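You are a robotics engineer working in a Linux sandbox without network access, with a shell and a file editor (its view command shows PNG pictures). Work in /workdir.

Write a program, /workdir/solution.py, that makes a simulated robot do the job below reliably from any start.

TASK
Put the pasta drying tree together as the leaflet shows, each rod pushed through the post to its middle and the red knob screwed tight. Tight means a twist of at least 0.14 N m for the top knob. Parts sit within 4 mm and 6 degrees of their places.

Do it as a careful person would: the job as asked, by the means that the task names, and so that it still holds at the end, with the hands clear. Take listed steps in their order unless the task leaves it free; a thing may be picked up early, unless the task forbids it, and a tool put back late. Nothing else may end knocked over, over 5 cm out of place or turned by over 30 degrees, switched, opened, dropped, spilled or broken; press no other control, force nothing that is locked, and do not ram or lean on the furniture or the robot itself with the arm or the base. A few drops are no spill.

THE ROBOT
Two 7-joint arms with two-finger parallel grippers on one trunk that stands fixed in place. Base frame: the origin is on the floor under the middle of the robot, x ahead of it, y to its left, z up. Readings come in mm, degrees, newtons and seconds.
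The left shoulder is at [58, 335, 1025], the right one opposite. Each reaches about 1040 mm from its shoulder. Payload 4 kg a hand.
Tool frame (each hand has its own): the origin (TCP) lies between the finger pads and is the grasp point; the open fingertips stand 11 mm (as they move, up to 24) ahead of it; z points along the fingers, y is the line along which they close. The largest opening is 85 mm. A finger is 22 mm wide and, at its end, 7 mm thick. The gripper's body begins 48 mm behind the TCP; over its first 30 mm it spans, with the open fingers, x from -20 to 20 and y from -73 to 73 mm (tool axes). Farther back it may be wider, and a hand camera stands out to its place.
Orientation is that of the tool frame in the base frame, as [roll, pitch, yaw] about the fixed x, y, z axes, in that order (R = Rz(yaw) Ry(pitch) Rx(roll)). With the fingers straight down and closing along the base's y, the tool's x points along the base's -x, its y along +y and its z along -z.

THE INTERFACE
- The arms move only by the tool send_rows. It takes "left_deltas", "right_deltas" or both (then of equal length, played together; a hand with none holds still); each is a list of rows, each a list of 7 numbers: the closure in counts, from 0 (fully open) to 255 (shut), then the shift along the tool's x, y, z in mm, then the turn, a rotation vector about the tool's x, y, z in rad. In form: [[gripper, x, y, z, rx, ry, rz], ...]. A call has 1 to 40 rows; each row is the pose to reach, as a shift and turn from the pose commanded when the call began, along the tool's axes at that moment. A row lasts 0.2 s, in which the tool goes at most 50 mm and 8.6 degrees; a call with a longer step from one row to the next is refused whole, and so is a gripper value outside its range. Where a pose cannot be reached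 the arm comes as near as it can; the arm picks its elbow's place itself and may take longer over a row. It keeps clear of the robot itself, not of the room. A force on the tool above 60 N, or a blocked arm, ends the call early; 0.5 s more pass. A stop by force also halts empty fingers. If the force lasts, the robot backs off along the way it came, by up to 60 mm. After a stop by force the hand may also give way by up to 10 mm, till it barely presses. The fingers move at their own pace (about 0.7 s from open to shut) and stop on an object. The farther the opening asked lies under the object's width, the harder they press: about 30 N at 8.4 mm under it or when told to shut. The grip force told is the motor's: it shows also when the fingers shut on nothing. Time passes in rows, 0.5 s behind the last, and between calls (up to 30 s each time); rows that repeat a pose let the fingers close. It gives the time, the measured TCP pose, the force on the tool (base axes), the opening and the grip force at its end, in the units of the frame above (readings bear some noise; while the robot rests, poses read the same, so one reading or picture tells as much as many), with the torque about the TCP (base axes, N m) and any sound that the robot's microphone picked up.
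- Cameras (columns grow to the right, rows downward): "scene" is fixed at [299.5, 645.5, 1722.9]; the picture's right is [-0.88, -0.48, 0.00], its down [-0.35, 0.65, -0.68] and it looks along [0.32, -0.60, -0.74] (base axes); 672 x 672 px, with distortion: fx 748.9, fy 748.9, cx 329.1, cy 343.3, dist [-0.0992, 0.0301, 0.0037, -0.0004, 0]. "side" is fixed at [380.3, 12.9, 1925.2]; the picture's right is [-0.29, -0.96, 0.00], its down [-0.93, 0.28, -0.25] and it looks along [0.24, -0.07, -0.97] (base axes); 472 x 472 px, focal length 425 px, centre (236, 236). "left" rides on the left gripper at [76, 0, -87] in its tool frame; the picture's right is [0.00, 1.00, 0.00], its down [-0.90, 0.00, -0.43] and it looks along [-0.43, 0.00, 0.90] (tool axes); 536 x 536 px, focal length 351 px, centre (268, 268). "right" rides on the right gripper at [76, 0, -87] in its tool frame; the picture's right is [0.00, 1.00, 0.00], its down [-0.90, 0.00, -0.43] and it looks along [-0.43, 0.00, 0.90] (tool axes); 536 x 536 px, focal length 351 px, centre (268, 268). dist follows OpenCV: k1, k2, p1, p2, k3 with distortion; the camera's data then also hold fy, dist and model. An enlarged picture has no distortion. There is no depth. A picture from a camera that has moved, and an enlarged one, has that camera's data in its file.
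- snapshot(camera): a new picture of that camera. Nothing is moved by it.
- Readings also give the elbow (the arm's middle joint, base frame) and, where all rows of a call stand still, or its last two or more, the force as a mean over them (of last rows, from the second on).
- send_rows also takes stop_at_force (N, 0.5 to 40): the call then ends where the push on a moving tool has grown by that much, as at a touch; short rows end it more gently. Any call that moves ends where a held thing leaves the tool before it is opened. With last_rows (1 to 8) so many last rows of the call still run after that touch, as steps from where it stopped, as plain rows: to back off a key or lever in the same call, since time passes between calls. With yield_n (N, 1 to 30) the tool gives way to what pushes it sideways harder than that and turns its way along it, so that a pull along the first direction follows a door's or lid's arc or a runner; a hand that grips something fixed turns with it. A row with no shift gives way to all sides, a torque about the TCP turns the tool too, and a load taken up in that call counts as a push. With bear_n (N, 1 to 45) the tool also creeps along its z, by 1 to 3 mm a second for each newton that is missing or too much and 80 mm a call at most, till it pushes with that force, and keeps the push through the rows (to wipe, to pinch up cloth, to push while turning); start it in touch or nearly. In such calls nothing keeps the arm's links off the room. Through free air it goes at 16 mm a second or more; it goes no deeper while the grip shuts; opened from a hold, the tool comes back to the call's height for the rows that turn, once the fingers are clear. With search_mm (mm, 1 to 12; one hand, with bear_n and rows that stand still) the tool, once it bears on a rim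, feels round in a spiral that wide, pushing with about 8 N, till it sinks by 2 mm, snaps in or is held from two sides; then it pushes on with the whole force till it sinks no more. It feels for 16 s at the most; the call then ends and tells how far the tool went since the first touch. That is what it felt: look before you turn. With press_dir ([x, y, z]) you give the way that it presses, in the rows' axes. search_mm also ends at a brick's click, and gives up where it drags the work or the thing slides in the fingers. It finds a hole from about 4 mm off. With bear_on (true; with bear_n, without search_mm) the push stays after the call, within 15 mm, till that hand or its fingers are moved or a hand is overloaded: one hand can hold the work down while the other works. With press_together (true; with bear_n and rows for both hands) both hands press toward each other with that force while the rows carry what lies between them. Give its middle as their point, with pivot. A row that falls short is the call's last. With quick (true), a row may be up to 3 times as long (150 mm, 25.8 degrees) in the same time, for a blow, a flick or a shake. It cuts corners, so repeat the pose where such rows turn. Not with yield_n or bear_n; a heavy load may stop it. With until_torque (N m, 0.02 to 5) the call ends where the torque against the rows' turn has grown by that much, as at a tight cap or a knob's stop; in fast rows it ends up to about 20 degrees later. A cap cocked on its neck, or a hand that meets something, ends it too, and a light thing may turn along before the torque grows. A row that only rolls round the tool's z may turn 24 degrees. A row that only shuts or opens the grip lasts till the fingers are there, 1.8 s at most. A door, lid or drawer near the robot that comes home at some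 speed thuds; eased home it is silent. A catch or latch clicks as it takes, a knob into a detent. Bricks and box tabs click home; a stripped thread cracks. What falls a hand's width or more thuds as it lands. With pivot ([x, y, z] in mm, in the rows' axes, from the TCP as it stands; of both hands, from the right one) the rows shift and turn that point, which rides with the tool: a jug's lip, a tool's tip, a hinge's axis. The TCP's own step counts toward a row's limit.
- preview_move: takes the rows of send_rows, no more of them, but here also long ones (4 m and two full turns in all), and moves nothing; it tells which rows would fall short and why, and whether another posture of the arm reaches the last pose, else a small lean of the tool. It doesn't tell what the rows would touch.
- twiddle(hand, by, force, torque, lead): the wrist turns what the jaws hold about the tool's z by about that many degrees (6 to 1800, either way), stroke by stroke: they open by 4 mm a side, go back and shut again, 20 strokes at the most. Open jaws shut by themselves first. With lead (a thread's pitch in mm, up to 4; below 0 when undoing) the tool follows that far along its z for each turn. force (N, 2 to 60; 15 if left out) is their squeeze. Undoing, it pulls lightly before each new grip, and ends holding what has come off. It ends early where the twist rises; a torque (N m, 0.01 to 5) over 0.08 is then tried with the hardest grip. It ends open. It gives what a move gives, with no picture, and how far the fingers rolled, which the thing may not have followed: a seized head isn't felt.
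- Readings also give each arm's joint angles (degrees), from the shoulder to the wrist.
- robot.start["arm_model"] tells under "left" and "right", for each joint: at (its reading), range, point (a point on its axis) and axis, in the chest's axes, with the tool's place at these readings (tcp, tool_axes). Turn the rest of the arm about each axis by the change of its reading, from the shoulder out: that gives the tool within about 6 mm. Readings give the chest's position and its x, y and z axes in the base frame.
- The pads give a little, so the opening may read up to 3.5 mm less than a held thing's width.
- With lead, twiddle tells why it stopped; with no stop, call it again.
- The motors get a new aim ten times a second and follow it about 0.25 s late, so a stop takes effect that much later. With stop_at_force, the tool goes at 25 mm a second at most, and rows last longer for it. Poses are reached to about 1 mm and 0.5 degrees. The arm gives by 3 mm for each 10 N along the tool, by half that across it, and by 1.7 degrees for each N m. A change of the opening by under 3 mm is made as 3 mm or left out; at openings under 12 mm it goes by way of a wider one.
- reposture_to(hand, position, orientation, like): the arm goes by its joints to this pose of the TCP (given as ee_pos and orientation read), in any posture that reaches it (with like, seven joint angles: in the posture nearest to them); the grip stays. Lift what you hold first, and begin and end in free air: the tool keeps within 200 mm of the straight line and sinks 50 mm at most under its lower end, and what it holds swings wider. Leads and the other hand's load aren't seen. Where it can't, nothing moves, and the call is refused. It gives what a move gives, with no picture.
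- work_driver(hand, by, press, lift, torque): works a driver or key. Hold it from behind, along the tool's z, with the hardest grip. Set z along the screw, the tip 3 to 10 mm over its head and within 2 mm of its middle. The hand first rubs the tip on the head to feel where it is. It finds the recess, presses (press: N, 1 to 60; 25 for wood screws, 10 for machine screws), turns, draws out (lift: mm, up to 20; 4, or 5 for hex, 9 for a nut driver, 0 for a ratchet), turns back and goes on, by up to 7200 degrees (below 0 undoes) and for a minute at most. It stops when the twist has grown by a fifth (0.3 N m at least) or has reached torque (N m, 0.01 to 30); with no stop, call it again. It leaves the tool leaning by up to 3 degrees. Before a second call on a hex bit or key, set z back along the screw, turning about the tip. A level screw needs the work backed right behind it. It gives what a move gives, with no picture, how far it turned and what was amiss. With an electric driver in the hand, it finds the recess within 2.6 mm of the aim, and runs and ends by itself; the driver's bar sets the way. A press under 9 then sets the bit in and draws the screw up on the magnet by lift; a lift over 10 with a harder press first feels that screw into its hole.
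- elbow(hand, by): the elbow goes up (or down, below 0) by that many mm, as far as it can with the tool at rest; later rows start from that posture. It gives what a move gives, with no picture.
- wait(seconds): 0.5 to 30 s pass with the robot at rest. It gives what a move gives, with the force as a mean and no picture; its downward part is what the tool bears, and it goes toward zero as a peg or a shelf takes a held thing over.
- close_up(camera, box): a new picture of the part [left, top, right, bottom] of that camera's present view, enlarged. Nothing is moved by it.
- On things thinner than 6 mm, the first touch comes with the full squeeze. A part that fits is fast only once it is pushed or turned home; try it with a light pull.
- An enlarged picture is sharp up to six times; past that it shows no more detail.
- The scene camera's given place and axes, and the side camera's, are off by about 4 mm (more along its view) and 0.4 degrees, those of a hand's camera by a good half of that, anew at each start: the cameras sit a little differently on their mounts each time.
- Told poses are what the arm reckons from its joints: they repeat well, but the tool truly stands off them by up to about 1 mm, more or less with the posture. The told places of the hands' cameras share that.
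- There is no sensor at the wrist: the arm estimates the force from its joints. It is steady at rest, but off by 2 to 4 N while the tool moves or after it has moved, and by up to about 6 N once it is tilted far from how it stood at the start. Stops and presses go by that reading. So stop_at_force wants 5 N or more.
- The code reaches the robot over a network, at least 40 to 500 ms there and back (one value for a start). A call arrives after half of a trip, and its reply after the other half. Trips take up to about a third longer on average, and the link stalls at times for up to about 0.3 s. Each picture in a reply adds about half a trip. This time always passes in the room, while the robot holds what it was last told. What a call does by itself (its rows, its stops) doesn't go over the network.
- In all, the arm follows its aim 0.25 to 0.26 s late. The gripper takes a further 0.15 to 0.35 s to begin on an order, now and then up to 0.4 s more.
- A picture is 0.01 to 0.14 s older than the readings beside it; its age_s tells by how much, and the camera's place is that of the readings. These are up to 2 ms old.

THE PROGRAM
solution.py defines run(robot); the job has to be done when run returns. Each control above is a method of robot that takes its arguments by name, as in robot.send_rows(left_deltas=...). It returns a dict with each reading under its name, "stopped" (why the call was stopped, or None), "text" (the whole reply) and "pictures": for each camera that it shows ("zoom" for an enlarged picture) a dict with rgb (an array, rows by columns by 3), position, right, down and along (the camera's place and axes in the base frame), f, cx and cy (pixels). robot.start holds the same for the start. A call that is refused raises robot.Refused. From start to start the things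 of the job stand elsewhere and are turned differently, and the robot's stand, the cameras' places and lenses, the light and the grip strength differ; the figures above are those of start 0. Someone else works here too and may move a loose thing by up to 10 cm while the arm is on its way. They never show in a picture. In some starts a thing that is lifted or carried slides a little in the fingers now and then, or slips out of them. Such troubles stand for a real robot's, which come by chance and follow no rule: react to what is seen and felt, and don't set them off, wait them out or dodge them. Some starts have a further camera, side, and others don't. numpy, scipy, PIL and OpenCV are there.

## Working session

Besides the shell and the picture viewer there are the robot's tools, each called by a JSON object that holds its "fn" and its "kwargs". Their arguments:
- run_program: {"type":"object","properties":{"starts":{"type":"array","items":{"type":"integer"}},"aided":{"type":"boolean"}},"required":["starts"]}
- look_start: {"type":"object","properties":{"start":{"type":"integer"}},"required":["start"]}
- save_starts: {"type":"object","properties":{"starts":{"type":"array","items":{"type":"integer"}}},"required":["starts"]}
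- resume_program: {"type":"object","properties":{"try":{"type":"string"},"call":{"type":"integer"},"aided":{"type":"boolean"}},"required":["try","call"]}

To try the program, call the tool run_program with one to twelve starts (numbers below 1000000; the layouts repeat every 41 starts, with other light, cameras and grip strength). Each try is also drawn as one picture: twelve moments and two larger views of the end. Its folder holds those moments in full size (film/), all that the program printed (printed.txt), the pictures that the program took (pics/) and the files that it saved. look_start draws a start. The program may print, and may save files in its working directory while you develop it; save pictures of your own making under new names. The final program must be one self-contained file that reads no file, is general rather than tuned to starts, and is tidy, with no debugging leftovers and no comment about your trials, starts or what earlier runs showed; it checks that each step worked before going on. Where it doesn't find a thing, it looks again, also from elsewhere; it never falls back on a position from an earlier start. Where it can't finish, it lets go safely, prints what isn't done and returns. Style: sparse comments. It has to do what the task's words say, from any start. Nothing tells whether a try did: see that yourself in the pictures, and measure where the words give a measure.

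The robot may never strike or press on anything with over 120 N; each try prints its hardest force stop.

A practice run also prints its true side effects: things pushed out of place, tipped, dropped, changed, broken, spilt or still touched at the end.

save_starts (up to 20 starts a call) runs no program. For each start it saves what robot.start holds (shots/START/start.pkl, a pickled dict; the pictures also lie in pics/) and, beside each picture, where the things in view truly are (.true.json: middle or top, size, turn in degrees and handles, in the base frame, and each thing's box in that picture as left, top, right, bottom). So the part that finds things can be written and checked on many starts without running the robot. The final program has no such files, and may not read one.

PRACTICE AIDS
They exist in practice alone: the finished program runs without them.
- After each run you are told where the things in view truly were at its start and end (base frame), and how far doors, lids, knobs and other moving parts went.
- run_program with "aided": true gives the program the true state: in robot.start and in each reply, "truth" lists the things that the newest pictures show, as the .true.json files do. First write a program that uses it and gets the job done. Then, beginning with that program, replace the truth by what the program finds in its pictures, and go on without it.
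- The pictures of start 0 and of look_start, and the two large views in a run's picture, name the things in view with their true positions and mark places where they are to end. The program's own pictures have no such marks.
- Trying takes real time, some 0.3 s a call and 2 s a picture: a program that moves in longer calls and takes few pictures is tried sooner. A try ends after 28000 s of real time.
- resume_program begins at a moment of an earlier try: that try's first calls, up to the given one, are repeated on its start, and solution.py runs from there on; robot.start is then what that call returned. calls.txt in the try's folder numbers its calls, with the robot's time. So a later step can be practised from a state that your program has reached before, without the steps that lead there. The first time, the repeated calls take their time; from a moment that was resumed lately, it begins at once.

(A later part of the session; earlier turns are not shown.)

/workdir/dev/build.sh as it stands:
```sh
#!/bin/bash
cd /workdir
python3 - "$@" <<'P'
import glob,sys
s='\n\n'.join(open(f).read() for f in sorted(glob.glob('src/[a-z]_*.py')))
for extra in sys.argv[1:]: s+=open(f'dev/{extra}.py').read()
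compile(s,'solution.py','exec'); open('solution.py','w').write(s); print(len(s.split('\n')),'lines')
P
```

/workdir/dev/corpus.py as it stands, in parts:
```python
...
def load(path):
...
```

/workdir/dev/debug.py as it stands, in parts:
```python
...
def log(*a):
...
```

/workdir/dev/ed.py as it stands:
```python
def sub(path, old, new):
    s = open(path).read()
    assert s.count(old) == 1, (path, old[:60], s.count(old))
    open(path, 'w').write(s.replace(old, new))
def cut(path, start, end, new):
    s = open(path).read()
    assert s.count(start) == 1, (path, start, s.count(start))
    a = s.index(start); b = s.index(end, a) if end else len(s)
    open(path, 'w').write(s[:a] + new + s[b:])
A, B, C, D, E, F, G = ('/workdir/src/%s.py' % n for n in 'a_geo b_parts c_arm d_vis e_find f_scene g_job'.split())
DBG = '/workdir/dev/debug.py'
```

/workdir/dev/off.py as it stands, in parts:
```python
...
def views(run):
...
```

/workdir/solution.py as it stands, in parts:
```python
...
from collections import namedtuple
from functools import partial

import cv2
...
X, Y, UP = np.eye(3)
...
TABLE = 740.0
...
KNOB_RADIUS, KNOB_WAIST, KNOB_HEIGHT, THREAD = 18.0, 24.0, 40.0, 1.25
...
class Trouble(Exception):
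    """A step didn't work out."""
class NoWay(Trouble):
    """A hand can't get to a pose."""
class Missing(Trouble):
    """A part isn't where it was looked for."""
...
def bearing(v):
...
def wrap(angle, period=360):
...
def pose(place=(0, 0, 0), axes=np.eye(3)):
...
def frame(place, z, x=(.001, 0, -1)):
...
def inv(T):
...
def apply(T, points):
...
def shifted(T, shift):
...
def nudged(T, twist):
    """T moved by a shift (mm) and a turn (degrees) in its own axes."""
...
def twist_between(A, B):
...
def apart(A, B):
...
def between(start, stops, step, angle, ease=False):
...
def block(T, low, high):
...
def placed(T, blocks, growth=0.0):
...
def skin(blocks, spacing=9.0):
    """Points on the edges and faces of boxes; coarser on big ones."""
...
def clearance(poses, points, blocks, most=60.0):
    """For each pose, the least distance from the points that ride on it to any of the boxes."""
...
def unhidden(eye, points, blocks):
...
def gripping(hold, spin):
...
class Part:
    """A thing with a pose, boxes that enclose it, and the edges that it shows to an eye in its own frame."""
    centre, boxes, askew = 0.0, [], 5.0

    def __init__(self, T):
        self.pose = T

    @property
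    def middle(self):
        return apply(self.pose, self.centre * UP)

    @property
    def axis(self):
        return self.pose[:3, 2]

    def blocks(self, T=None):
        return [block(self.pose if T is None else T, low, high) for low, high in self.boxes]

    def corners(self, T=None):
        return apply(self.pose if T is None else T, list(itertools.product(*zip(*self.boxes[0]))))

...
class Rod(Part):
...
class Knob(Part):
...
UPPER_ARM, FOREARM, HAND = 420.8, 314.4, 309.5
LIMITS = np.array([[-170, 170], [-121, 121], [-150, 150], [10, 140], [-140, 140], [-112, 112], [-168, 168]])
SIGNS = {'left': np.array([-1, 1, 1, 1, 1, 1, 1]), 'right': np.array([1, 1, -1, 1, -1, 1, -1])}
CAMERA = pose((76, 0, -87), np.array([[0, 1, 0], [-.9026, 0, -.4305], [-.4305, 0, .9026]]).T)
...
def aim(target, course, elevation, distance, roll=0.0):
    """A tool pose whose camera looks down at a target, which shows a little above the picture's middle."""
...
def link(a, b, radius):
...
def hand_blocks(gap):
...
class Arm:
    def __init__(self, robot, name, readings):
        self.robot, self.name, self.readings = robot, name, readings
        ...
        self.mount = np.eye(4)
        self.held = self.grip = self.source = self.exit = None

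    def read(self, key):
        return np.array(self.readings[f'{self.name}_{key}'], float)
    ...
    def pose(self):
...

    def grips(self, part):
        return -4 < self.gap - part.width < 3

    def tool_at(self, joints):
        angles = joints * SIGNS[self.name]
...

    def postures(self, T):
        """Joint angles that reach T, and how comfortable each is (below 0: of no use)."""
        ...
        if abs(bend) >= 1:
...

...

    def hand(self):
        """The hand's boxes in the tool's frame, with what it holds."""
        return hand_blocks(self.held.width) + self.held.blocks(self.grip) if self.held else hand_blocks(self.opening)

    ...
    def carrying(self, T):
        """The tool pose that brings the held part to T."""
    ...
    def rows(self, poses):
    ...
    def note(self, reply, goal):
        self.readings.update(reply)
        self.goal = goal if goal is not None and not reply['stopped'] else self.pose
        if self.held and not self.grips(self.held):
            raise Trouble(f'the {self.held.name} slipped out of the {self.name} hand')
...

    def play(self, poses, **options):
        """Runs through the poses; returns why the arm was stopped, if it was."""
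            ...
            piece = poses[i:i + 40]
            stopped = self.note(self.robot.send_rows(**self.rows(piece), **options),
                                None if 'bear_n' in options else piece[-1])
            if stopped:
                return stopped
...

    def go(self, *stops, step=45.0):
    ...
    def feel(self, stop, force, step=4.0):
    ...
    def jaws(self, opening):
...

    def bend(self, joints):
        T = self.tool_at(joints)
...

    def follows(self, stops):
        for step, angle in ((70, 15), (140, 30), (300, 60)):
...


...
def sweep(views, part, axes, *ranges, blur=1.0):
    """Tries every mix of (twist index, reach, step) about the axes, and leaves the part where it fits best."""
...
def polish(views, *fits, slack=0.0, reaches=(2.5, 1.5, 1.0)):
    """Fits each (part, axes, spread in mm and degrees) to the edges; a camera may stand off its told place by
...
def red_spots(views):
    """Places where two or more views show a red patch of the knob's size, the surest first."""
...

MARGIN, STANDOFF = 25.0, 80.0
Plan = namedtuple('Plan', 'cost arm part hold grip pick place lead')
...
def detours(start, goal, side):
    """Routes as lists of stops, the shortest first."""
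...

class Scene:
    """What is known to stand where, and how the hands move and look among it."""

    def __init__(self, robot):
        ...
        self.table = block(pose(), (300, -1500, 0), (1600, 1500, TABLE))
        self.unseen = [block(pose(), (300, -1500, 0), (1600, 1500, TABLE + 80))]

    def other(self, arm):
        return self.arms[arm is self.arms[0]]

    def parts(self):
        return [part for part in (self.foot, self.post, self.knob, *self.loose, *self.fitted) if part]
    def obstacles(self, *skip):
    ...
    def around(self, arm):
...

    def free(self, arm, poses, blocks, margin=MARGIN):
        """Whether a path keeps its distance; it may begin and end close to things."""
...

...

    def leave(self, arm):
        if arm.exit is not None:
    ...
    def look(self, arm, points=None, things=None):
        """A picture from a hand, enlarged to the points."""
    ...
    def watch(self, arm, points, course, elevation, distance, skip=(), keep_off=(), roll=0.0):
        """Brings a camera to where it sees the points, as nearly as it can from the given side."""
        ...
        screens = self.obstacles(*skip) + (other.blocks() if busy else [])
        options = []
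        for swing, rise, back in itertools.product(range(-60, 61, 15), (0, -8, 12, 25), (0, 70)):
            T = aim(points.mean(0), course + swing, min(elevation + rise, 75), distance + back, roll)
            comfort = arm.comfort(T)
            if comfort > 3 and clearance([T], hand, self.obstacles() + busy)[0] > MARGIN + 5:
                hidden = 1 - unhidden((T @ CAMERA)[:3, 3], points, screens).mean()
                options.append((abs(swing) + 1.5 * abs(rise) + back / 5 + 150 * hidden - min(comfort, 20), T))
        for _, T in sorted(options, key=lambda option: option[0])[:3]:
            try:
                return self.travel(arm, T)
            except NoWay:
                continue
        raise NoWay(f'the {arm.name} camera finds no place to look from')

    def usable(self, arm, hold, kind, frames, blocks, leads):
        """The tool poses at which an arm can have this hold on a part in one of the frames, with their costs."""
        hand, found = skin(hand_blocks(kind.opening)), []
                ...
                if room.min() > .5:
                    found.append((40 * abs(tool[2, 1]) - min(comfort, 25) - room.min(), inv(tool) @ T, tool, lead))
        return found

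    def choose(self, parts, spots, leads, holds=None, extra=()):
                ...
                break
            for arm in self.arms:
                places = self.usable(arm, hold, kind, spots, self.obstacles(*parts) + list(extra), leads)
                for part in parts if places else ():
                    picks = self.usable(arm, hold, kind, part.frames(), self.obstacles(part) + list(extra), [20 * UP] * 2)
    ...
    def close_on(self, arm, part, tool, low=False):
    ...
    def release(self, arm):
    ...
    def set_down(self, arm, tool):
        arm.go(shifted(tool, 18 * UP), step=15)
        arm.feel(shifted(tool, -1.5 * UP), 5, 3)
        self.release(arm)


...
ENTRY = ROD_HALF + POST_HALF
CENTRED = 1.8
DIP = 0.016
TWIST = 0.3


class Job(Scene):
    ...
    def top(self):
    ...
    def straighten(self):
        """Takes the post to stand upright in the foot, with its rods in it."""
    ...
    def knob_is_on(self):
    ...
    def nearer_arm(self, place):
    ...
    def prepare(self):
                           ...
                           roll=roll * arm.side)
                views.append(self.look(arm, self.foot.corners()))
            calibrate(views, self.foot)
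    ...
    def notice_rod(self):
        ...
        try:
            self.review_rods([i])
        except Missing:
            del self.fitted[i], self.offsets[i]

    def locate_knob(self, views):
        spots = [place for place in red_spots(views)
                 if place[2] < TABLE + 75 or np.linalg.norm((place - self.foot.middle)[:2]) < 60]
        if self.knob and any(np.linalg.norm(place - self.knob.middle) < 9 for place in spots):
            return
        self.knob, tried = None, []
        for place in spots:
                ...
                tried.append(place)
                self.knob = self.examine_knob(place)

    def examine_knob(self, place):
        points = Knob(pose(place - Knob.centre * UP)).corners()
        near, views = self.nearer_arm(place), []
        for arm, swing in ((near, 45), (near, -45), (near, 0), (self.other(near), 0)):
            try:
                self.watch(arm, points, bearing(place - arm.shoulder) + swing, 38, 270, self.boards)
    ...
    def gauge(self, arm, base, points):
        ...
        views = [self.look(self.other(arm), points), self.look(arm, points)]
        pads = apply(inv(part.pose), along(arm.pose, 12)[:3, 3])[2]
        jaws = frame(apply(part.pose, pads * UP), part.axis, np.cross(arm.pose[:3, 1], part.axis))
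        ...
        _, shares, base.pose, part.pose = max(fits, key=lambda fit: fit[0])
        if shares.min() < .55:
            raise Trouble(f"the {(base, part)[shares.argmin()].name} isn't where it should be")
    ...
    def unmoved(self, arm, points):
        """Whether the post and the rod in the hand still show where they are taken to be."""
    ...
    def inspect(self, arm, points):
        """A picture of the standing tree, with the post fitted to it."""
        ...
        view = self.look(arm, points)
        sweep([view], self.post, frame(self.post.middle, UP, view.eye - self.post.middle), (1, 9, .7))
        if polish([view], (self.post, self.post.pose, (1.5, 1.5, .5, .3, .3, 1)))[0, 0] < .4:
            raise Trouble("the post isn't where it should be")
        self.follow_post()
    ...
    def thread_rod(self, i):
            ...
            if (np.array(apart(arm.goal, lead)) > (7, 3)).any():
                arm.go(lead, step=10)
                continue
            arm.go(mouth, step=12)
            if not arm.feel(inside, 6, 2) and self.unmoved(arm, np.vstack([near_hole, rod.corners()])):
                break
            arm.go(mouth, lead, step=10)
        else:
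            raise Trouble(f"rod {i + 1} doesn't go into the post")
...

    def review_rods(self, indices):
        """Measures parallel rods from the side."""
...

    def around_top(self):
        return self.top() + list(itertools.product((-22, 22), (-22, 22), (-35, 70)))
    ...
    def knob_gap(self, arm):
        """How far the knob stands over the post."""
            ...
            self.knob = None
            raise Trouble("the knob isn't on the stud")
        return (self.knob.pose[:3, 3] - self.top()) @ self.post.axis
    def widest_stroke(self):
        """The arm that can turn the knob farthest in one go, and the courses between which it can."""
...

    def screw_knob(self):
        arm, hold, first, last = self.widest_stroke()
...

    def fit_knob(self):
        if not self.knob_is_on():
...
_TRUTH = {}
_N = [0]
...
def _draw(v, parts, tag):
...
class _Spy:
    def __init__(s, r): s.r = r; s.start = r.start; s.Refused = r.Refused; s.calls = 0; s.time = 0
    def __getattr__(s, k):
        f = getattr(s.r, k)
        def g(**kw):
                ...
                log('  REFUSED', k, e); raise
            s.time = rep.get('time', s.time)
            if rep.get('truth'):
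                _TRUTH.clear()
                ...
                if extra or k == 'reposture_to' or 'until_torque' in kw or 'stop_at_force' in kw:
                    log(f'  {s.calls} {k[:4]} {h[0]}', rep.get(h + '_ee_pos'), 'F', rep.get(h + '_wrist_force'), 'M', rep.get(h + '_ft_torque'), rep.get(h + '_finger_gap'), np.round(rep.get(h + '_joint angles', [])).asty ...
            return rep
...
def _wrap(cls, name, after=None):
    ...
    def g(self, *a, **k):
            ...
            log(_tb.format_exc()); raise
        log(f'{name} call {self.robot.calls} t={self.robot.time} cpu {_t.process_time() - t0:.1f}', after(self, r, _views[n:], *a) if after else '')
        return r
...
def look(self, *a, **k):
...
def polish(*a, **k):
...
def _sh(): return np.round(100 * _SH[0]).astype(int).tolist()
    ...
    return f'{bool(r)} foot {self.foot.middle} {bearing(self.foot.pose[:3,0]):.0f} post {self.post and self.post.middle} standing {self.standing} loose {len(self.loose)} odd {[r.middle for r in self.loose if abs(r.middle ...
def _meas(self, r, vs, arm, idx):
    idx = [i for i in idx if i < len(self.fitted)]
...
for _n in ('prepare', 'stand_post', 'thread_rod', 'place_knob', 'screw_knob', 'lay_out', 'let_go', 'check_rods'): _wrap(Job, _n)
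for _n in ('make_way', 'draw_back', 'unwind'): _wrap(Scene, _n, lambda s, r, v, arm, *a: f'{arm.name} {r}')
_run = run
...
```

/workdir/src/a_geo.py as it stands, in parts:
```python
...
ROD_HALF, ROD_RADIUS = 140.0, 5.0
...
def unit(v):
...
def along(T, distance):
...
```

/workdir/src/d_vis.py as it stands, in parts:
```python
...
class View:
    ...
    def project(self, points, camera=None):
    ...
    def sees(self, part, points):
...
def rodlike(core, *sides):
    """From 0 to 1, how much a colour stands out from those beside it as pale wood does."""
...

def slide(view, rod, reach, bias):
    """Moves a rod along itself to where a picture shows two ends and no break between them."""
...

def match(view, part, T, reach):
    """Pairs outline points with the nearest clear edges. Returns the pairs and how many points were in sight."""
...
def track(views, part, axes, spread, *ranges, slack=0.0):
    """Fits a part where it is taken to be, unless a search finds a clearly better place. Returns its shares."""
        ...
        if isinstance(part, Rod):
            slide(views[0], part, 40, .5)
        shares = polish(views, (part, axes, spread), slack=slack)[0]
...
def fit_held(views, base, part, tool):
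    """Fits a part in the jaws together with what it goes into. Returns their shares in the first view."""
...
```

```bash
cd /workdir/dev && python3 - <<'P'
from ed import *
cut(D, 'def slide(view', 'def match(', '''def slide(views, rod, reach, bias):
    """Moves a rod along itself to where the pictures show two ends and no break between them."""
    half, shifts = int(ROD_HALF), np.arange(-reach, reach + 1)
    run, span = np.arange(-reach - half - 8, reach + half + 9), np.abs(np.arange(-half - 8, half + 9)) - half
    line, score = rod.middle + run[:, None] * rod.axis, -bias * np.minimum(np.abs(shifts) / 8, 1)
    ends = np.clip(1 - np.abs(span + .5) / 3, 0, 1) / 3 - (span < -6) / 6
    for view in views:
        across = np.arange(-10, 11)[:, None, None] * unit(np.cross(view.eye - rod.middle, rod.axis))
        strip = cv2.remap(view.rgb, view.project(line + across).astype(np.float32), None, cv2.INTER_LINEAR)
        seen = np.convolve(view.sees(rod, line), np.ones(7), 'same') == 7
        soft = np.log(cv2.GaussianBlur(strip, (0, 0), 1)[7:14] + 20)
        change = np.roll(soft, 2, 1) - np.roll(soft, -2, 1)
        change = np.linalg.norm(change - .75 * change.mean(2, keepdims=True), axis=2).mean(0)
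        breaks = np.maximum(1.5 * change / (change + .06) - .5, 0) * seen
        wood = (rodlike(strip[8:13].mean(0), strip[:3].mean(0), strip[-3:].mean(0)) - .3) * seen
        score += np.convolve(breaks, ends, 'valid') + .015 * np.convolve(wood, span < 0, 'valid')
    rod.pose = along(rod.pose, shifts[score.argmax()])


''')
sub(D, 'slide(views[0], part, 40, .5)', 'slide(views, part, 40, .5)')
P
python3 t_gauge.py '024_*' | grep -v "\.\.\.\.$" | cut -c1-150; python3 t_gauge.py '024_start1' | grep d051; python3 m.py /tmp/a.png 2 536 ../runs/024_start1/v052_gauge.jpg ../runs/024_start1/v053_gauge.jpg
```

```text
start1/d013 rod [0.8  0.81] base [-0.1 -2.4  0.6] held [-1.4  0.4 -0.4] .[3 -5 5d s0.40].[6 0 2d s0.32]
start1/d015 rod [0.77 0.81] base [-0.9 -1.5  1. ] held [-0.9  0.6 -0. ] .[7 37 1d s0.41].[7 20 9d s0.36]
start1/d017 rod [0.73 0.86] base [-0.  -3.4  0.7] held [-1.5  0.5 -0.1] ...[0 -6 0d s0.72]
start1/d019 rod [0.39 0.76] base [-6.3  0.4 -1.2] held [-1.7  0.2  1.7] [13 35 0d s0.40][9 30 9d s0.24]..
start1/d028 rod [0.74 0.77] base [-0.4 -1.7  0.7] held [-1.3 -0.1 -0.1] [11 35 0d s0.51][4 0 2d s0.38].[10 35 0d s0.52]
start1/d032 rod [0.73 0.81] base [-0.1 -2.2  0.7] held [-1.5  0.3 -0. ] [11 29 0d s0.47]...
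start1/d036 rod [0.76 0.86] base [ 0.  -2.5  0.5] held [-1.2  0.5  0.6] [0 -4 0d s0.76].[0 -4 0d s0.74].
start1/d049 rod [0.75 0.82] base [-0.6 -2.   0.7] held [-1.3  0.4  0.2] .[0 -6 6d s0.36][3 48 3d s0.34][3 -1 6d s0.33]
start1/d051 rod [0.79 0.76] base [-0.1 -1.8  0.6] held [-30.4  -4.2   0.3] ..[0 -3 0d s0.80][0 4 0d s0.69]
start1/d066 rod [0.77 0.78] base [-0.9 -1.1  0.9] held [-1.6  0.1  0.1] ..[1 -17 7d s0.24].
start1/d070 rod [0.74 0.81] base [-0.4 -1.6  0.9] held [-0.6  0.5 -0.9] [3 -41 5d s0.63].[3 -33 3d s0.42][0 -4 0d s0.69]
start1/d072 rod [0.79 0.84] base [-0.6 -1.2  0.8] held [-1.7  0.5 -0.3] ...[7 -8 5d s0.49]
start1/d085 rod [0.3  0.31] base [-12.2 -49.7   0.5] held [43.2  7.3 20.6] [13 -7 8d s0.30][50 11 28d s0.29][1 -8 5d s0.30][6 7 0d s0.29]
start3/d029 rod [0.87 0.86] base [0.5 0.2 0.7] held [ 0.   4.3 -0.4] [0 5 0d s0.86]...
start3/d031 rod [0.87 1.  ] base [0.6 0.2 0.6] held [ 0.3 -0.6  0.2] ...[0 -4 0d s0.87]
start7/d033 rod [0.76 0.88] base [0.1 0.2 0.9] held [-0.7 -2.   0.1] [0 -5 0d s0.71]...
start7/d072 knob [0.93 0.91] base [ 0.7  0.5 -0.2] held [-0.1 -0.1  0.3] [1 -0 3d s0.93].[5 0 11d s0.70].
start1/d051 rod [0.79 0.76] base [-0.1 -1.8  0.6] held [-30.4  -4.2   0.3] ..[0 -3 0d s0.80][0 4 0d s0.69]
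```

View /tmp/a.png

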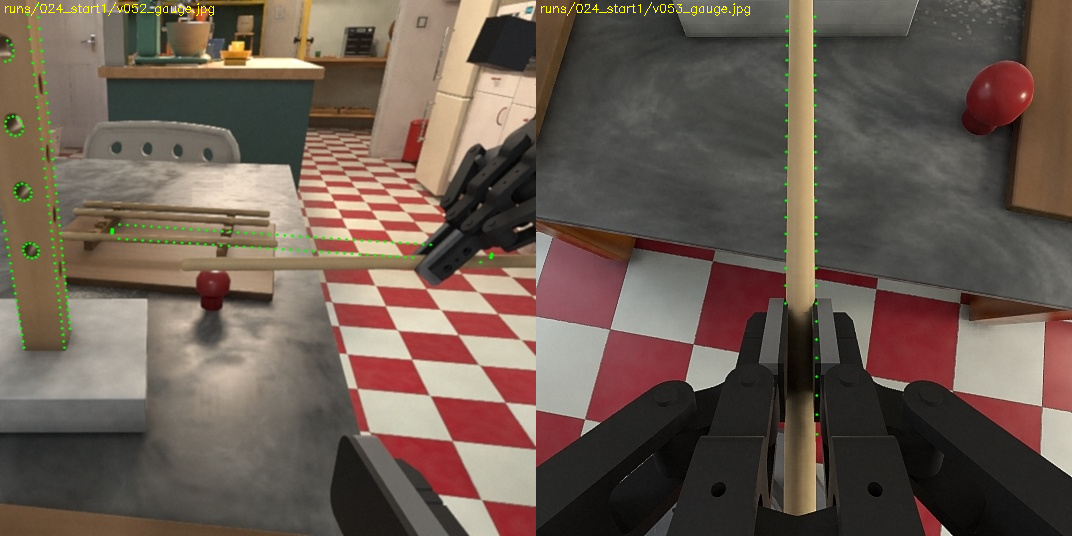

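```bash
cd /workdir/dev && python3 - <<'P'
from ed import *
sub(D, 'slide(views, part, 40, .5)', 'slide(views, part, 40, .8)')

# ---- arm
cut(C, '    def tool_at(self', '    def postures(self', '''    def links(self, joints):
        """For rows of joint angles, the frames at the far ends of the upper arm, the forearm and the hand."""
        angles, frames = joints * SIGNS[self.name], [np.tile(pose(self.shoulder), (len(joints), 1, 1))]
        for order, some, length in (('ZYZ', angles[:, :3], UPPER_ARM), ('Y', angles[:, 3:4], FOREARM),
                                    ('ZYZ', angles[:, 4:], HAND)):
            T = frames[-1].copy()
            T[:, :3, :3] = T[:, :3, :3] @ Rotation.from_euler(order, some, degrees=True).as_matrix()
            frames.append(T @ pose(length * UP))
        return frames[1], frames[2], frames[3] * [-1, -1, 1, 1]

''')
sub(C, '''    def hand(self):
''', '''    def ease(self, poses):
        """The postures for the first pose, and how comfortable the arm stays as it goes on through the others."""
        first, least = self.postures(poses[0])
        joints = first
        for T in poses[1:]:
            options, comfort = self.postures(T)
            nearest = np.linalg.norm(joints[:, None] - options, axis=2).argmin(1)
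            joints, least = options[nearest], np.minimum(least, comfort[nearest])
        return first, least

    def hand(self):
''')
sub(C, '''    def grips(self, part):
''', '''    @property
    def joints(self):
        return self.read('joint angles')

    def grips(self, part):
''')
sub(C, '''        self.goal = goal if goal is not None and not reply['stopped'] else self.pose
''', '''        self.goal = self.pose if reply['stopped'] or 'out of reach' in reply['text'] else goal
''')
sub(C, '''            stopped = self.note(self.robot.send_rows(**self.rows(piece), **options),
                                None if 'bear_n' in options else piece[-1])
''', '''            stopped = self.note(self.robot.send_rows(**self.rows(piece), **options), piece[-1])
''')
cut(C, '    def bend(self', '    def follows(self', '''    def bend(self, joints, goal=None):
        """Goes straight by the joints, in pieces along which the tool keeps near a line."""
        steps = np.linspace(self.joints, joints, 9)
        tools = self.links(steps)[2]
        path = tools[:, :3, 3]
        bow = np.linalg.norm(path - np.linspace(path[0], path[-1], 9), axis=1).max()
        if bow > 110 or path[:, 2].min() < path[[0, -1], 2].min() - 30 or np.ptp(steps, axis=0).max() > 90:
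            self.bend(steps[4])
            return self.bend(joints, goal)
        T = tools[-1] if goal is None else goal
        try:
            reply = self.robot.reposture_to(
                hand=self.name, position=T[:3, 3].tolist(), like=joints.tolist(),
                orientation=Rotation.from_matrix(T[:3, :3]).as_euler('xyz', degrees=True).tolist())
        except self.robot.Refused:
            raise NoWay(f"the {self.name} arm can't change its posture") from None
        if self.note(reply, T):
            raise Trouble(f'the {self.name} arm was stopped while it changed its posture')

''')
sub(C, "        self.held = self.grip = self.source = self.exit = None\n", "        self.held = self.grip = self.source = self.exit = None\n        self.barred = []\n")

# ---- scene
sub(F, 'MARGIN, STANDOFF = 25.0, 80.0', 'MARGIN, STANDOFF = 28.0, 80.0')
sub(F, '''class Scene:
''', '''def connect(start, goal, clear, tries, rng):
    """Postures that lead from one to another by clear, straight moves of the joints."""
    if clear(start, goal):
        return [goal]
    trees = [[start]], [[goal]]
    for n in range(tries):
        via = np.clip(start + rng.random() * (goal - start) + rng.normal(0, 10 + n / 6, 7), *LIMITS.T)
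        if not clear(via, via):
            continue
        paths = [min(tree, key=lambda path: np.linalg.norm(path[-1] - via)) for tree in trees]
        joined = [clear(path[-1], via) for path in paths]
        if all(joined):
            rest, way = paths[0][1:] + [via] + paths[1][::-1], [start]
            while rest:
                k = next(k for k in range(len(rest))[::-1] if not k or clear(way[-1], rest[k]))
                way, rest = way + [rest[k]], rest[k + 1:]
            return way[1:]
        for tree, path in itertools.compress(zip(trees, paths), joined):
            tree.append(path + [via])
    return []


class Scene:
''')
sub(F, '''        self.unseen = [block(pose(), (300, -1500, 0), (1600, 1500, TABLE + 80))]
''', '''        self.unseen = [block(pose(), (300, -1500, 0), (1600, 1500, TABLE + 80))]
        self.bounds = [block(pose(), (-600, -1500, 0), (1600, 1500, TABLE + 50)),
                       block(pose(), (-600, -1500, 1560), (1600, 1500, 2000)),
                       block(pose(), (-600, -1500, 0), (40, 1500, 2000))]
        self.rng = np.random.default_rng(0)
''')
cut(F, '    def free(self', '    def leave(self', '''    def free(self, arm, start, stops, blocks):
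        """Whether straight moves keep their distance; they may begin and end close to things."""
        poses = [start] + between(start, stops, 20, 5)
        room = clearance(poses, skin(arm.hand()), blocks)
        ramp = 3.0 * np.arange(len(poses))
        needed = np.minimum(MARGIN, np.minimum(room[0] + ramp, max(room[-1], 4) + ramp[::-1]) - 1)
        return (room >= needed).all() and arm.comfort(*poses[:0:-3]) > -8

    def room(self, arm, hand, joints, blocks):
        """How far an arm and its load stay from things and from itself, in each posture."""
        upper, fore, tool = arm.links(joints)
        bone = np.arange(0, -301, -20)[:, None] * UP
        return np.min([clearance(tool, hand, blocks + self.bounds),
                       clearance(inv(upper) @ tool, hand, [link(0 * UP, -UPPER_ARM * UP, 55)]),
                       clearance(upper, bone, blocks, 115.0) - 55, clearance(fore, bone, blocks, 115.0) - 55], 0)

    def portals(self, arm, T, blocks):
        """Poses in free air near T."""
        hand = skin(arm.hand())
        near = [T, along(T, -60)] + [shifted(T, shift) for shift in sorted(shifts(arm.side), key=np.linalg.norm)[1:]]
        return (P for P in near if arm.comfort(P) > 0 and clearance([P], hand, blocks + self.bounds)[0] > MARGIN)

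    def glide(self, arm, goal, then):
        """Takes a hand to a goal along straight lines, if the arm can follow them."""
        blocks = self.around(arm)
        routes = (stops for stops in detours(arm.goal, goal, arm.side)
                  if arm.comfort(*stops) > 0 and self.free(arm, arm.goal, stops, blocks))
        for stops in itertools.islice(routes, 4):
            if arm.follows(stops + then):
                arm.go(*stops)
                return True
        return False

    def swing(self, arm, goal, then, keep_off, tries):
        """Takes a hand to a goal by the joints, into an easy posture."""
        blocks, hand = self.around(arm), skin(arm.hand())
        entries = (P for P in self.portals(arm, goal, blocks) if self.free(arm, P, [goal], blocks))
        for entry in itertools.islice(entries, 3):
            joints, comfort = arm.ease([entry] + between(entry, [goal] + then, 40, 10))
            room = self.room(arm, hand, joints, blocks + keep_off)
            merit = np.minimum(comfort, 25) + np.minimum(room, 50) / 2 - (
                np.abs(joints[:, [2, 4, 6]]).sum(1) + np.abs(joints - arm.joints).max(1)) / 15
            merit[(comfort <= 0) | (room < 10)] = -np.inf
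            for _ in range(2):
                best = joints[merit.argmax()]
                if merit.max() > -np.inf and self.reach(arm, best, entry, tries) and arm.follows([goal] + then):
                    if entry is not goal:
                        arm.go(goal)
                    return True
                merit[np.abs(joints - best).max(1) < 35] = -np.inf
        return False

    def reach(self, arm, joints, T, tries):
        """Takes an arm out into free air and on by its joints to a posture there."""
        blocks, hand = self.around(arm), skin(arm.hand())
        exits = (P for P in self.portals(arm, arm.goal, blocks) if self.free(arm, arm.goal, [P], blocks))
        for P in itertools.islice(exits, 4):
            if P is arm.goal:
                break
            if arm.follows([P]):
                arm.go(P)
                break
        ends = np.array([arm.joints, joints])
        tight = self.room(arm, hand, ends, blocks)

        def clear(a, b):
            steps = np.linspace(a, b, int(np.abs(b - a).max() / 1.5) + 1)
            needed = np.minimum(MARGIN, (tight + np.abs(steps[:, None] - ends).max(2)).min(1) - 1)
            return all((self.room(arm, hand, steps[::k], blocks) >= needed[::k]).all() for k in (8, 1))
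        way = connect(*ends, clear, tries, self.rng)
        try:
            for n, posture in enumerate(way, 1):
                arm.bend(posture, T if n == len(way) else None)
        except NoWay:
            return False
        return bool(way)

    def move(self, arm, goal, then=(), keep_off=(), tries=40):
        ways = [partial(self.glide, arm, goal, list(then)),
                partial(self.swing, arm, goal, list(then), list(keep_off), tries)]
        near = (np.array(apart(arm.goal, goal)) < (150, 20)).all()
        return any(way() for way in (ways if near or arm.held else ways[::-1]))

    def travel(self, arm, goal, *then, keep_off=()):
        """Takes a hand to a goal, in a posture from which it can go on through the further poses."""
        other = self.other(arm)
        if self.move(arm, goal, then, keep_off):
            return
        if not other.held and other.exit is None and apart(other.goal, other.rest)[0] > 5:
            self.move(other, other.rest, tries=200)
        if not self.move(arm, goal, then, keep_off, 200):
            arm.barred.append(goal)
            raise NoWay(f'the {arm.name} hand finds no way')

''')
cut(F, '''        options = []
        for swing, rise, back''', '    def usable(self', '''        options = []
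        for aside, rise, back in itertools.product(range(-60, 61, 15), (0, -8, 12, 25), (0, 70)):
            T = aim(points.mean(0), course + aside, min(elevation + rise, 75), distance + back, roll)
            comfort = arm.comfort(T)
            if comfort > 3 and clearance([T], hand, self.obstacles() + self.bounds[1:] + busy)[0] > MARGIN + 2:
                hidden = 1 - unhidden((T @ CAMERA)[:3, 3], points, screens).mean()
                options.append((abs(aside) + 1.5 * abs(rise) + back / 5 + 150 * hidden - min(comfort, 20), T))
        for _ in range(min(len(options), 3)):
            _, T = min(options, key=lambda option: option[0] + 100 * arm.shuns(option[1]))
            try:
                return self.travel(arm, T, keep_off=keep_off)
            except NoWay:
                continue
        raise NoWay(f'the {arm.name} camera finds no place to look from')

''')
sub(C, '''    def hand(self):
''', '''    def shuns(self, *poses):
        """How often the hand has found no way to poses like these."""
        return sum((np.array(apart(T, barred)) < (45, 12)).all() for T in poses for barred in self.barred)

    def hand(self):
''')
sub(F, '''                    found.append((40 * abs(tool[2, 1]) - min(comfort, 25) - room.min(), inv(tool) @ T, tool, lead))
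''', '''                    cost = 40 * abs(tool[2, 1]) + 60 * arm.shuns(*path[2::2]) + max(-arm.side * tool[1, 3] - 100, 0) / 5
                    found.append((cost - min(comfort, 25) - room.min(), inv(tool) @ T, tool, lead))
''')
sub(F, '''        arm.go(shifted(tool, 18 * UP), step=15)
        arm.feel(shifted(tool, -1.5 * UP), 5, 3)
''', '''        arm.feel(shifted(tool, -1.5 * UP), 5, 3)
''')

# ---- job
sub(G, '''        for arm in self.arms:
            self.travel(arm, nudged(arm.goal, (0, 0, 0, 0, 0, -arm.read('joint angles')[6] * SIGNS[arm.name][6])))
''', '')
sub(G, "views.append(self.look(arm, self.foot.corners()))", "views.append(self.look(arm, self.foot.corners(), []))")
cut(G, "        pads = apply(inv(part.pose), along(arm.pose, 12)", "        if shares.min() < .55:", "        shares = fit_held(views, base, part, arm.pose)\n")
sub(G, '''        sweep([view], self.post, frame(self.post.middle, UP, view.eye - self.post.middle), (1, 9, .7))
        if polish([view], (self.post, self.post.pose, (1.5, 1.5, .5, .3, .3, 1)))[0, 0] < .4:
''', '''        facing = frame(self.post.pose[:3, 3], UP, view.eye - self.post.middle)
        if track([view], self.post, facing, (1.5, 1.5, .5, .3, .3, 1), (1, 12, .7))[0] < .4:
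''')
sub(G, '''        if self.knob and any(np.linalg.norm(place - self.knob.middle) < 9 for place in spots):
            return
''', '''        if self.knob_is_on() or self.knob and any(np.linalg.norm(place - self.knob.middle) < 9 for place in spots):
            return
''')
sub(G, '''        spots = [place for place in red_spots(views)
                 if place[2] < TABLE + 75 or np.linalg.norm((place - self.foot.middle)[:2]) < 60]
''', '''        spots = [place for place in red_spots(views)
                 if place[2] < TABLE + 75 or np.linalg.norm((place - self.foot.middle)[:2]) < 150]
''')
sub(G, '''                self.knob = self.examine_knob(place)
''', '''                self.knob = self.examine_knob(place)
        if not self.knob and self.finished == 8:
            arm = self.nearer_arm(self.top())
            self.watch(arm, self.around_top(), -70 * arm.side, 14, 300, [self.post] + self.fitted)
            with suppress(Missing):
                self.knob_gap(arm)
''')
sub(A, 'from functools import partial\n', 'from contextlib import suppress\nfrom functools import partial\n')
sub(G, '''            arm.go(mouth, step=12)
            if not arm.feel(inside, 6, 2) and self.unmoved(arm, np.vstack([near_hole, rod.corners()])):
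                break
''', '''            if not (arm.feel(mouth, 7, 5) or arm.feel(inside, 6, 2)) and self.unmoved(
                    arm, np.vstack([near_hole, rod.corners()])):
                break
''')
sub(G, '''            arm.go(mouth, lead, step=10)
''', '''            arm.go(lead, step=10)
''')
cut(G, '''        self.release(arm)
        self.measure_rods(self.other(arm), [i])''', '    def review_rods', '''        self.offsets[i] = self.offset(i)
        self.release(arm)
        self.measure_rods(self.other(arm), [i])

    def offset(self, i):
        hole = self.hole(i)
        return (self.fitted[i].middle - hole[:3, 3]) @ hole[:3, 2]

    def span(self, indices):
        return np.vstack([apply(self.hole(i), (self.offsets[i] + np.array([[-165], [165]])) * UP) for i in indices])

    def measure_rods(self, arm, indices, reach=30):
        view = self.inspect(arm, self.span(indices))
        for i in indices:
            rod, hole = self.fitted[i], self.hole(i)
            rod.pose = along(hole, self.offsets[i])
            sweep([view], rod, hole, (0, 1.5, .5), (4, 2.5, .25))
            slide([view], rod, reach, .4)
            if polish([view], (rod, hole, (.5, .2, 2, .4, .5, 0)))[0, 0] < .55:
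                raise Missing(f"rod {i + 1} isn't to be seen in the post")
            self.offsets[i] = self.offset(i)

''')
cut(G, '    def review_rods', '    def around_top', '''    def review_rods(self, indices, reach=30):
        """Measures parallel rods from the side."""
        across = np.cross(self.hole(indices[0])[:3, 2], UP)
        course = bearing(across * np.sign(across[0]))
        arm = self.arms[int(course > 0)]
        self.watch(arm, self.span(indices), course, 20, 370, [self.post] + self.fitted)
        self.measure_rods(arm, indices, reach)

    def shift_rod(self, i):
        """Slides a fitted rod toward its middle."""
        self.straighten()
        rod, plans = self.fitted[i], []
        shift = self.hole(i)[:3, 3] - rod.middle
        for way, hold, arm in itertools.product(rod.frames(), Rod.pushes, self.arms):
            plans += [Plan(cost, arm, rod, hold, grip, tool, shifted(tool, shift), shift) for cost, grip, tool, _
                      in self.usable(arm, hold, Rod, [way], self.obstacles(rod), [shift])]
        if not plans:
            raise Trouble(f"rod {i + 1} can't be reached")
        plan = min(plans, key=lambda plan: plan.cost - plan.hold.height / 10)
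        arm = plan.arm
        arm.opening = rod.opening
        self.travel(arm, along(plan.pick, -STANDOFF), plan.pick, plan.place)
        self.close_on(arm, rod, plan.pick)
        arm.source = None
        bore = self.bore(i, rod, shift)
        arm.go(arm.carrying(along(bore, -shift @ bore[:3, 2])))
        arm.feel(arm.carrying(bore), 7, 3)
        self.offsets[i] = self.offset(i)
        self.release(arm)

    def fit_rod(self, i):
        if len(self.fitted) == i:
            self.thread_rod(i)
        for _ in range(6):
            if abs(self.offsets[i]) < CENTRED[-1]:
                self.finished = i + 1
                return
            self.shift_rod(i)
            self.review_rods([i])
        raise Trouble(f"rod {i + 1} can't be brought to its middle")

    def check_rods(self):
        for allowed in CENTRED:
            for first in (0, 1):
                self.review_rods(range(first, 8, 2))
            astray = np.flatnonzero(np.abs(self.offsets) > allowed)
            if not len(astray):
                return
            for i in astray:
                self.shift_rod(i)
        raise Trouble("the rods don't all stay at their middles")

''')
sub(G, '''        try:
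            self.review_rods([i])
''', '''        try:
            self.review_rods([i], int(ENTRY))
''')
sub(G, 'CENTRED = 1.8\n', 'CENTRED = (2.2, 2.5, 2.8, 2.8)\n')
sub(G, 'TWIST = 0.3\n', 'TIGHT = 0.22\n')
sub(G, '''            raise Trouble("the knob isn't on the stud")''', '''            raise Missing("the knob isn't on the stud")''')
cut(G, '    def screw_knob', '    def fit_knob', '''    def foot_turned(self, arm):
        """Whether the foot has gone round with the knob."""
        before = self.foot.pose
        view = self.look(arm, self.foot.corners())
        seen = track([view], self.foot, before, (1, 1, .3, 0, 0, 1), (5, 14, .5), slack=1)[0] > .6
        if not seen or twist_between(before, self.foot.pose)[5] > -3:
            self.foot.pose = before
            return False
        self.straighten()
        return True

    def screw_knob(self):
        """Runs the knob down in strokes, then turns on in short steps till the twist stays up."""
        arm, hold, first, last = self.widest_stroke()
        helper, courses = self.other(arm), np.linspace(first, last, 10)

        def tool(course):
            return pose(self.top() + gap * UP) @ gripping(hold, course)

        def turn_to(course, step, **options):
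            now = first + wrap(bearing(arm.goal[:3, 2]) - first)
            stops = [tool(c) for c in np.linspace(now, course, int(abs(course - now) / step) + 2)[1:]]
            return arm.play(between(arm.goal, stops, 20, 8.4), **options)

        def twists():
            for course in courses[1:]:
                if turn_to(course, 4):
                    raise Trouble('the hand was stopped while it turned the knob')
                yield arm.read('ft_torque')[2]
        gap = 4
        swept = [box for course in courses[::3] for box in placed(tool(course), hand_blocks(Knob.opening))]
        self.watch(helper, self.around_top(), last - 50 if arm.side < 0 else first + 50, 14, 300,
                   [self.post, self.knob] + self.fitted, swept)
        gap = self.knob_gap(helper)
        arm.opening = Knob.opening
        self.travel(arm, along(tool(first), -STANDOFF), *map(tool, courses))
        arm.go(along(tool(first), -35))
        arm.exit = along(arm.goal, 35 - STANDOFF)
        if arm.feel(tool(first), 8):
            raise Trouble('the hand met something on its way to the knob')
        idle, advance = np.mean(list(twists())), THREAD * (first - last) / 360
        for n in range(int(2 * gap / advance) + 6):
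            turn_to(first, 8)
            arm.exit = along(arm.goal, -STANDOFF)
            arm.jaws(0)
            if not arm.grips(self.knob):
                raise Trouble("the knob isn't between the fingers")
            tight, stopped = False, None
            if n and gap > advance + .4:
                stopped = turn_to(last, 7, until_torque=.45)
            else:
                felt = []
                for twist in twists():
                    felt.append(twist - idle)
                    tight = (gap < advance + .4 or len(felt) == 1) and self.foot_turned(helper)
                    if tight:
                        break
                tight = tight or np.mean(felt) > TIGHT
            arm.jaws(Knob.opening - 4)
            arm.exit = along(arm.goal, -STANDOFF)
            gap = self.knob_gap(helper) if tight or stopped or n % 4 == 0 or gap < 1.5 else gap - advance
            if tight and gap < .6:
                return self.leave(arm)
        raise Trouble("the knob doesn't come tight")

''')

# ---- debug hooks
sub(DBG, "for _n in ('make_way', 'draw_back', 'unwind'): _wrap(Scene, _n, lambda s, r, v, arm, *a: f'{arm.name} {r}')",
 """def _quiet(name):
    f = getattr(Scene, name)
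    def g(self, arm, *a, **k):
        t0 = _t.process_time(); r = f(self, arm, *a, **k)
        if not r or _t.process_time() - t0 > 1.5: log(f'  {name} {arm.name} {r} call {self.robot.calls} cpu {_t.process_time() - t0:.1f}')
        return r
    setattr(Scene, name, g)
for _n in ('glide', 'swing', 'reach'): _quiet(_n)
def _ft(self, r, vs, arm):
    if _N[0] % 5 == 0 or r: _draw(vs[0], [self.foot], 'foot')
    return f'{r} {_sh()} {bearing(self.foot.pose[:3, 0]):.1f} Mz {self.other(arm).read("ft_torque")[2]} {[t["yaw"] for t in _TRUTH.get("marble foot", [])]}'
_wrap(Job, 'foot_turned', _ft)
_wrap(Job, 'shift_rod', lambda s, r, v, i: f'{i}')
_wrap(Scene, 'travel')""")
sub(DBG, "def _meas(self, r, vs, arm, idx):", "def _meas(self, r, vs, arm, idx, *a):")
sub(DBG, "            s.time = rep.get('time', s.time)\n", "            dt = rep.get('time', s.time) - s.time; s.time = rep.get('time', s.time)\n            if k == 'reposture_to':\n                q = np.array(rep[kw['hand'] + '_joint angles']); dq = np.abs(q - s.q.get(kw['hand'], q)).max()\n                s.note = f'dq {dq:.0f} dt {dt:.1f} miss {np.abs(q - kw[\"like\"]).max():.0f}'\n            for h in ('left', 'right'):\n                if h + '_joint angles' in rep: s.q[h] = np.array(rep[h + '_joint angles'])\n")
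sub(DBG, "s.calls = 0; s.time = 0\n", "s.calls = 0; s.time = 0; s.q = {}\n")
sub(DBG, "' '.join(extra)[:160])", "' '.join(extra)[:160], s.note if k == 'reposture_to' else '')")
sub(DBG, "        log(f'{name} call {self.robot.calls} t=", "        if name != 'travel': log(f'{name} call {self.robot.calls} t=")
P
cd .. && dev/build.sh debug && python3 -m pyflakes solution.py 2>/dev/null | head
```

```text
2016 lines
```

```bash
cd /workdir/dev && python3 - <<'P'
from ed import *
sub(G, '''            tight, stopped = False, None
            if n and gap > advance + .4:
                stopped = turn_to(last, 7, until_torque=.45)
            else:
                felt = []
                for twist in twists():
                    felt.append(twist - idle)
                    tight = (gap < advance + .4 or len(felt) == 1) and self.foot_turned(helper)
                    if tight:
                        break
                tight = tight or np.mean(felt) > TIGHT
''', '''            if gap > advance + .4:
                stopped = turn_to(last, 7, until_torque=.45)
            else:
                felt = list(itertools.takewhile(lambda _: not self.foot_turned(helper), twists()))
                stopped = len(felt) < len(courses) - 1 or np.mean(felt) > idle + TIGHT
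            closing = gap <= advance + .4
''')
sub(G, '''            gap = self.knob_gap(helper) if tight or stopped or n % 4 == 0 or gap < 1.5 else gap - advance
            if tight and gap < .6:
''', '''            gap = self.knob_gap(helper) if stopped or n % 4 == 0 or gap < 1.5 else gap - advance
            if closing and stopped and gap < .6:
''')
sub(G, '''            if gap > advance + .4:
                stopped = turn_to(last, 7, until_torque=.45)
            else:
                felt = list(itertools.takewhile(lambda _: not self.foot_turned(helper), twists()))
                stopped = len(felt) < len(courses) - 1 or np.mean(felt) > idle + TIGHT
            closing = gap <= advance + .4
''', '''            nearly_home = gap < advance + .4
            if nearly_home:
                felt = list(itertools.takewhile(lambda _: not self.foot_turned(helper), twists()))
                resisted = len(felt) < len(courses) - 1 or np.mean(felt) > idle + TIGHT
            else:
                resisted = turn_to(last, 7, until_torque=.45)
''')
sub(G, 'if stopped or n % 4', 'if resisted or n % 4')
sub(G, 'if closing and stopped and', 'if nearly_home and resisted and')
sub(F, '''(40, 1500, 2000))]
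''', '''(40, 1500, 2000))]
        self.bounds += [link(arm.shoulder * [1, 1, 0], arm.shoulder + 60 * UP, 60) for arm in self.arms]
''')
P
ls ../shots | tr '\n' ' '; python3 -c "
import json
for t in json.load(open('/workdir/shots/7/pics/000_scene.true.json')): print(t)
" | cut -c1-260
```

```text
0 1 10 11 12 13 14 15 16 17 18 19 2 3 4 41 42 43 44 45 46 47 48 49 5 50 51 52 53 54 55 56 57 58 59 6 60 7 8 9 time_s
things
```

```bash
cd /workdir/dev && python3 -c "
import json
for t in json.load(open('/workdir/shots/7/pics/000_scene.true.json'))['things']: print(t)
" | cut -c1-300; sed -n 1,25p t_all.py | cut -c1-200
```

```text
{'name': 'marble foot', 'centre': [719.0, 58.0, 755.0], 'size': [160.0, 160.0, 30.0], 'yaw': -34.0, 'tilt': 0, 'foot_top_z': [740.0, 770.0], 'box': [296, 284, 400, 378]}
{'name': 'drilled post', 'centre': [688.0, 245.0, 766.0], 'size': [32.0, 32.0, 262.0], 'yaw': -88.0, 'tilt': 90, 'foot_top_z': [750.0, 782.0], 'box': [259, 373, 384, 443]}
{'name': 'drying rod', 'centre': [680.0, 448.0, 769.0], 'size': [10.0, 10.0, 280.0], 'yaw': -88.0, 'tilt': 90, 'foot_top_z': [764.0, 774.0], 'box': [201, 467, 342, 539]}
{'name': 'drying rod', 'centre': [682.0, 403.0, 769.0], 'size': [10.0, 10.0, 280.0], 'yaw': -88.0, 'tilt': 90, 'foot_top_z': [764.0, 774.0], 'box': [213, 446, 352, 515]}
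{'name': 'drying rod', 'centre': [683.0, 358.0, 769.0], 'size': [10.0, 10.0, 280.0], 'yaw': -88.0, 'tilt': 90, 'foot_top_z': [764.0, 774.0], 'box': [225, 424, 362, 492]}
{'name': 'drying rod', 'centre': [685.0, 313.0, 769.0], 'size': [10.0, 10.0, 280.0], 'yaw': -88.0, 'tilt': 90, 'foot_top_z': [764.0, 774.0], 'box': [237, 405, 372, 469]}
{'name': 'drying rod', 'centre': [698.0, -354.0, 769.0], 'size': [10.0, 10.0, 280.0], 'yaw': -82.0, 'tilt': 90, 'foot_top_z': [764.0, 774.0], 'box': [374, 188, 485, 219]}
{'name': 'drying rod', 'centre': [691.0, -310.0, 769.0], 'size': [10.0, 10.0, 280.0], 'yaw': -82.0, 'tilt': 90, 'foot_top_z': [764.0, 774.0], 'box': [369, 200, 482, 232]}
{'name': 'drying rod', 'centre': [685.0, -265.0, 769.0], 'size': [10.0, 10.0, 280.0], 'yaw': -82.0, 'tilt': 90, 'foot_top_z': [764.0, 774.0], 'box': [364, 213, 478, 246]}
{'name': 'drying rod', 'centre': [678.0, -221.0, 769.0], 'size': [10.0, 10.0, 280.0], 'yaw': -82.0, 'tilt': 90, 'foot_top_z': [764.0, 774.0], 'box': [358, 226, 475, 260]}
{'name': 'top knob', 'centre': [772.0, -72.0, 758.0], 'size': [36.0, 36.0, 40.0], 'yaw': -149.0, 'tilt': 87, 'foot_top_z': [736.0, 780.0], 'box': [343, 266, 360, 285]}
{'name': 'rod board', 'centre': [683.0, -250.0, 755.0], 'size': [260.0, 300.0, 30.0], 'yaw': -82.0, 'tilt': 0, 'foot_top_z': [740.0, 770.0], 'box': [341, 188, 489, 300]}
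{'name': 'post board', 'centre': [684.0, 343.0, 755.0], 'size': [260.0, 300.0, 30.0], 'yaw': -88.0, 'tilt': 0, 'foot_top_z': [740.0, 770.0], 'box': [192, 368, 396, 555]}
from off import *
for run in sorted(glob.glob('/workdir/runs/022_*')):
    V,T=views(run); S=[v for v in V if v.tag.startswith('survey')]
    tr=lambda n:[t for t in T if t['name']==n]
    t0=time.time()
    F=find_foot(S); ft=tr('marble foot')[0]
    err=lambda F:np.r_[F.pose[:2,3]-ft['centre'][:2],wrap(bearing(F.pose[:3,0])-ft['yaw'],90)].round(1)
    out=f'{run[-7:]} foot {err(F)}'
    for n in('left','right'):
        calibrate([v for v in V if v.arm.name==n and v.tag=='cal'],F); out+=f' {err(F)}'
    B=find_boards(S,F)
    bt=tr('rod board')+tr('post board')
    print(out,'boards',*[min([np.r_[b.pose[:2,3]-t['centre'][:2],wrap(bearing(b.pose[:3,0])-t['yaw']-90,180)].round(1) for t in bt],key=lambda e:abs(e).sum()) for b in B],round(time.time()-t0,1)); t0=
    R=find_rods(S,[],[769.])
    for r in R: r.settle()
    E=np.array([min([np.r_[r.middle-t['centre'],wrap(bearing(r.axis)-t['yaw']-90,180),np.degrees(r.axis[2])] for t in tr('drying rod')],key=lambda e:abs(e[:3]).sum()) for r in R])
    out=f'  rods {len(R)} {np.abs(E[:8]).max(0)} {time.time()-t0:.1f}'; t0=time.time()
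    P=find_post(S); pt=tr('drilled post')[0]; P.settle()
    out+=f" post {apply(P.pose,131*UP)-pt['centre']} {wrap(bearing(P.axis)-pt['yaw']-90):.1f} {time.time()-t0:.1f}"; t0=time.time()
    kt=tr('top knob')[0]; sp=red_spots(S); vs=[v for v in V if v.tag=='knob']
    out+=f" spot {sp[0]-kt['centre']} {sum(np.linalg.norm(s-sp[0])>20 for s in sp)}"
    K=orient_knob(vs,sp[0]) if len(vs)>1 else None
    print(out,None if K is None else (apply(K.pose,20*UP)-kt['centre'],round(tilt(K.pose)),kt['tilt']),round(time.time()-t0,1))
```

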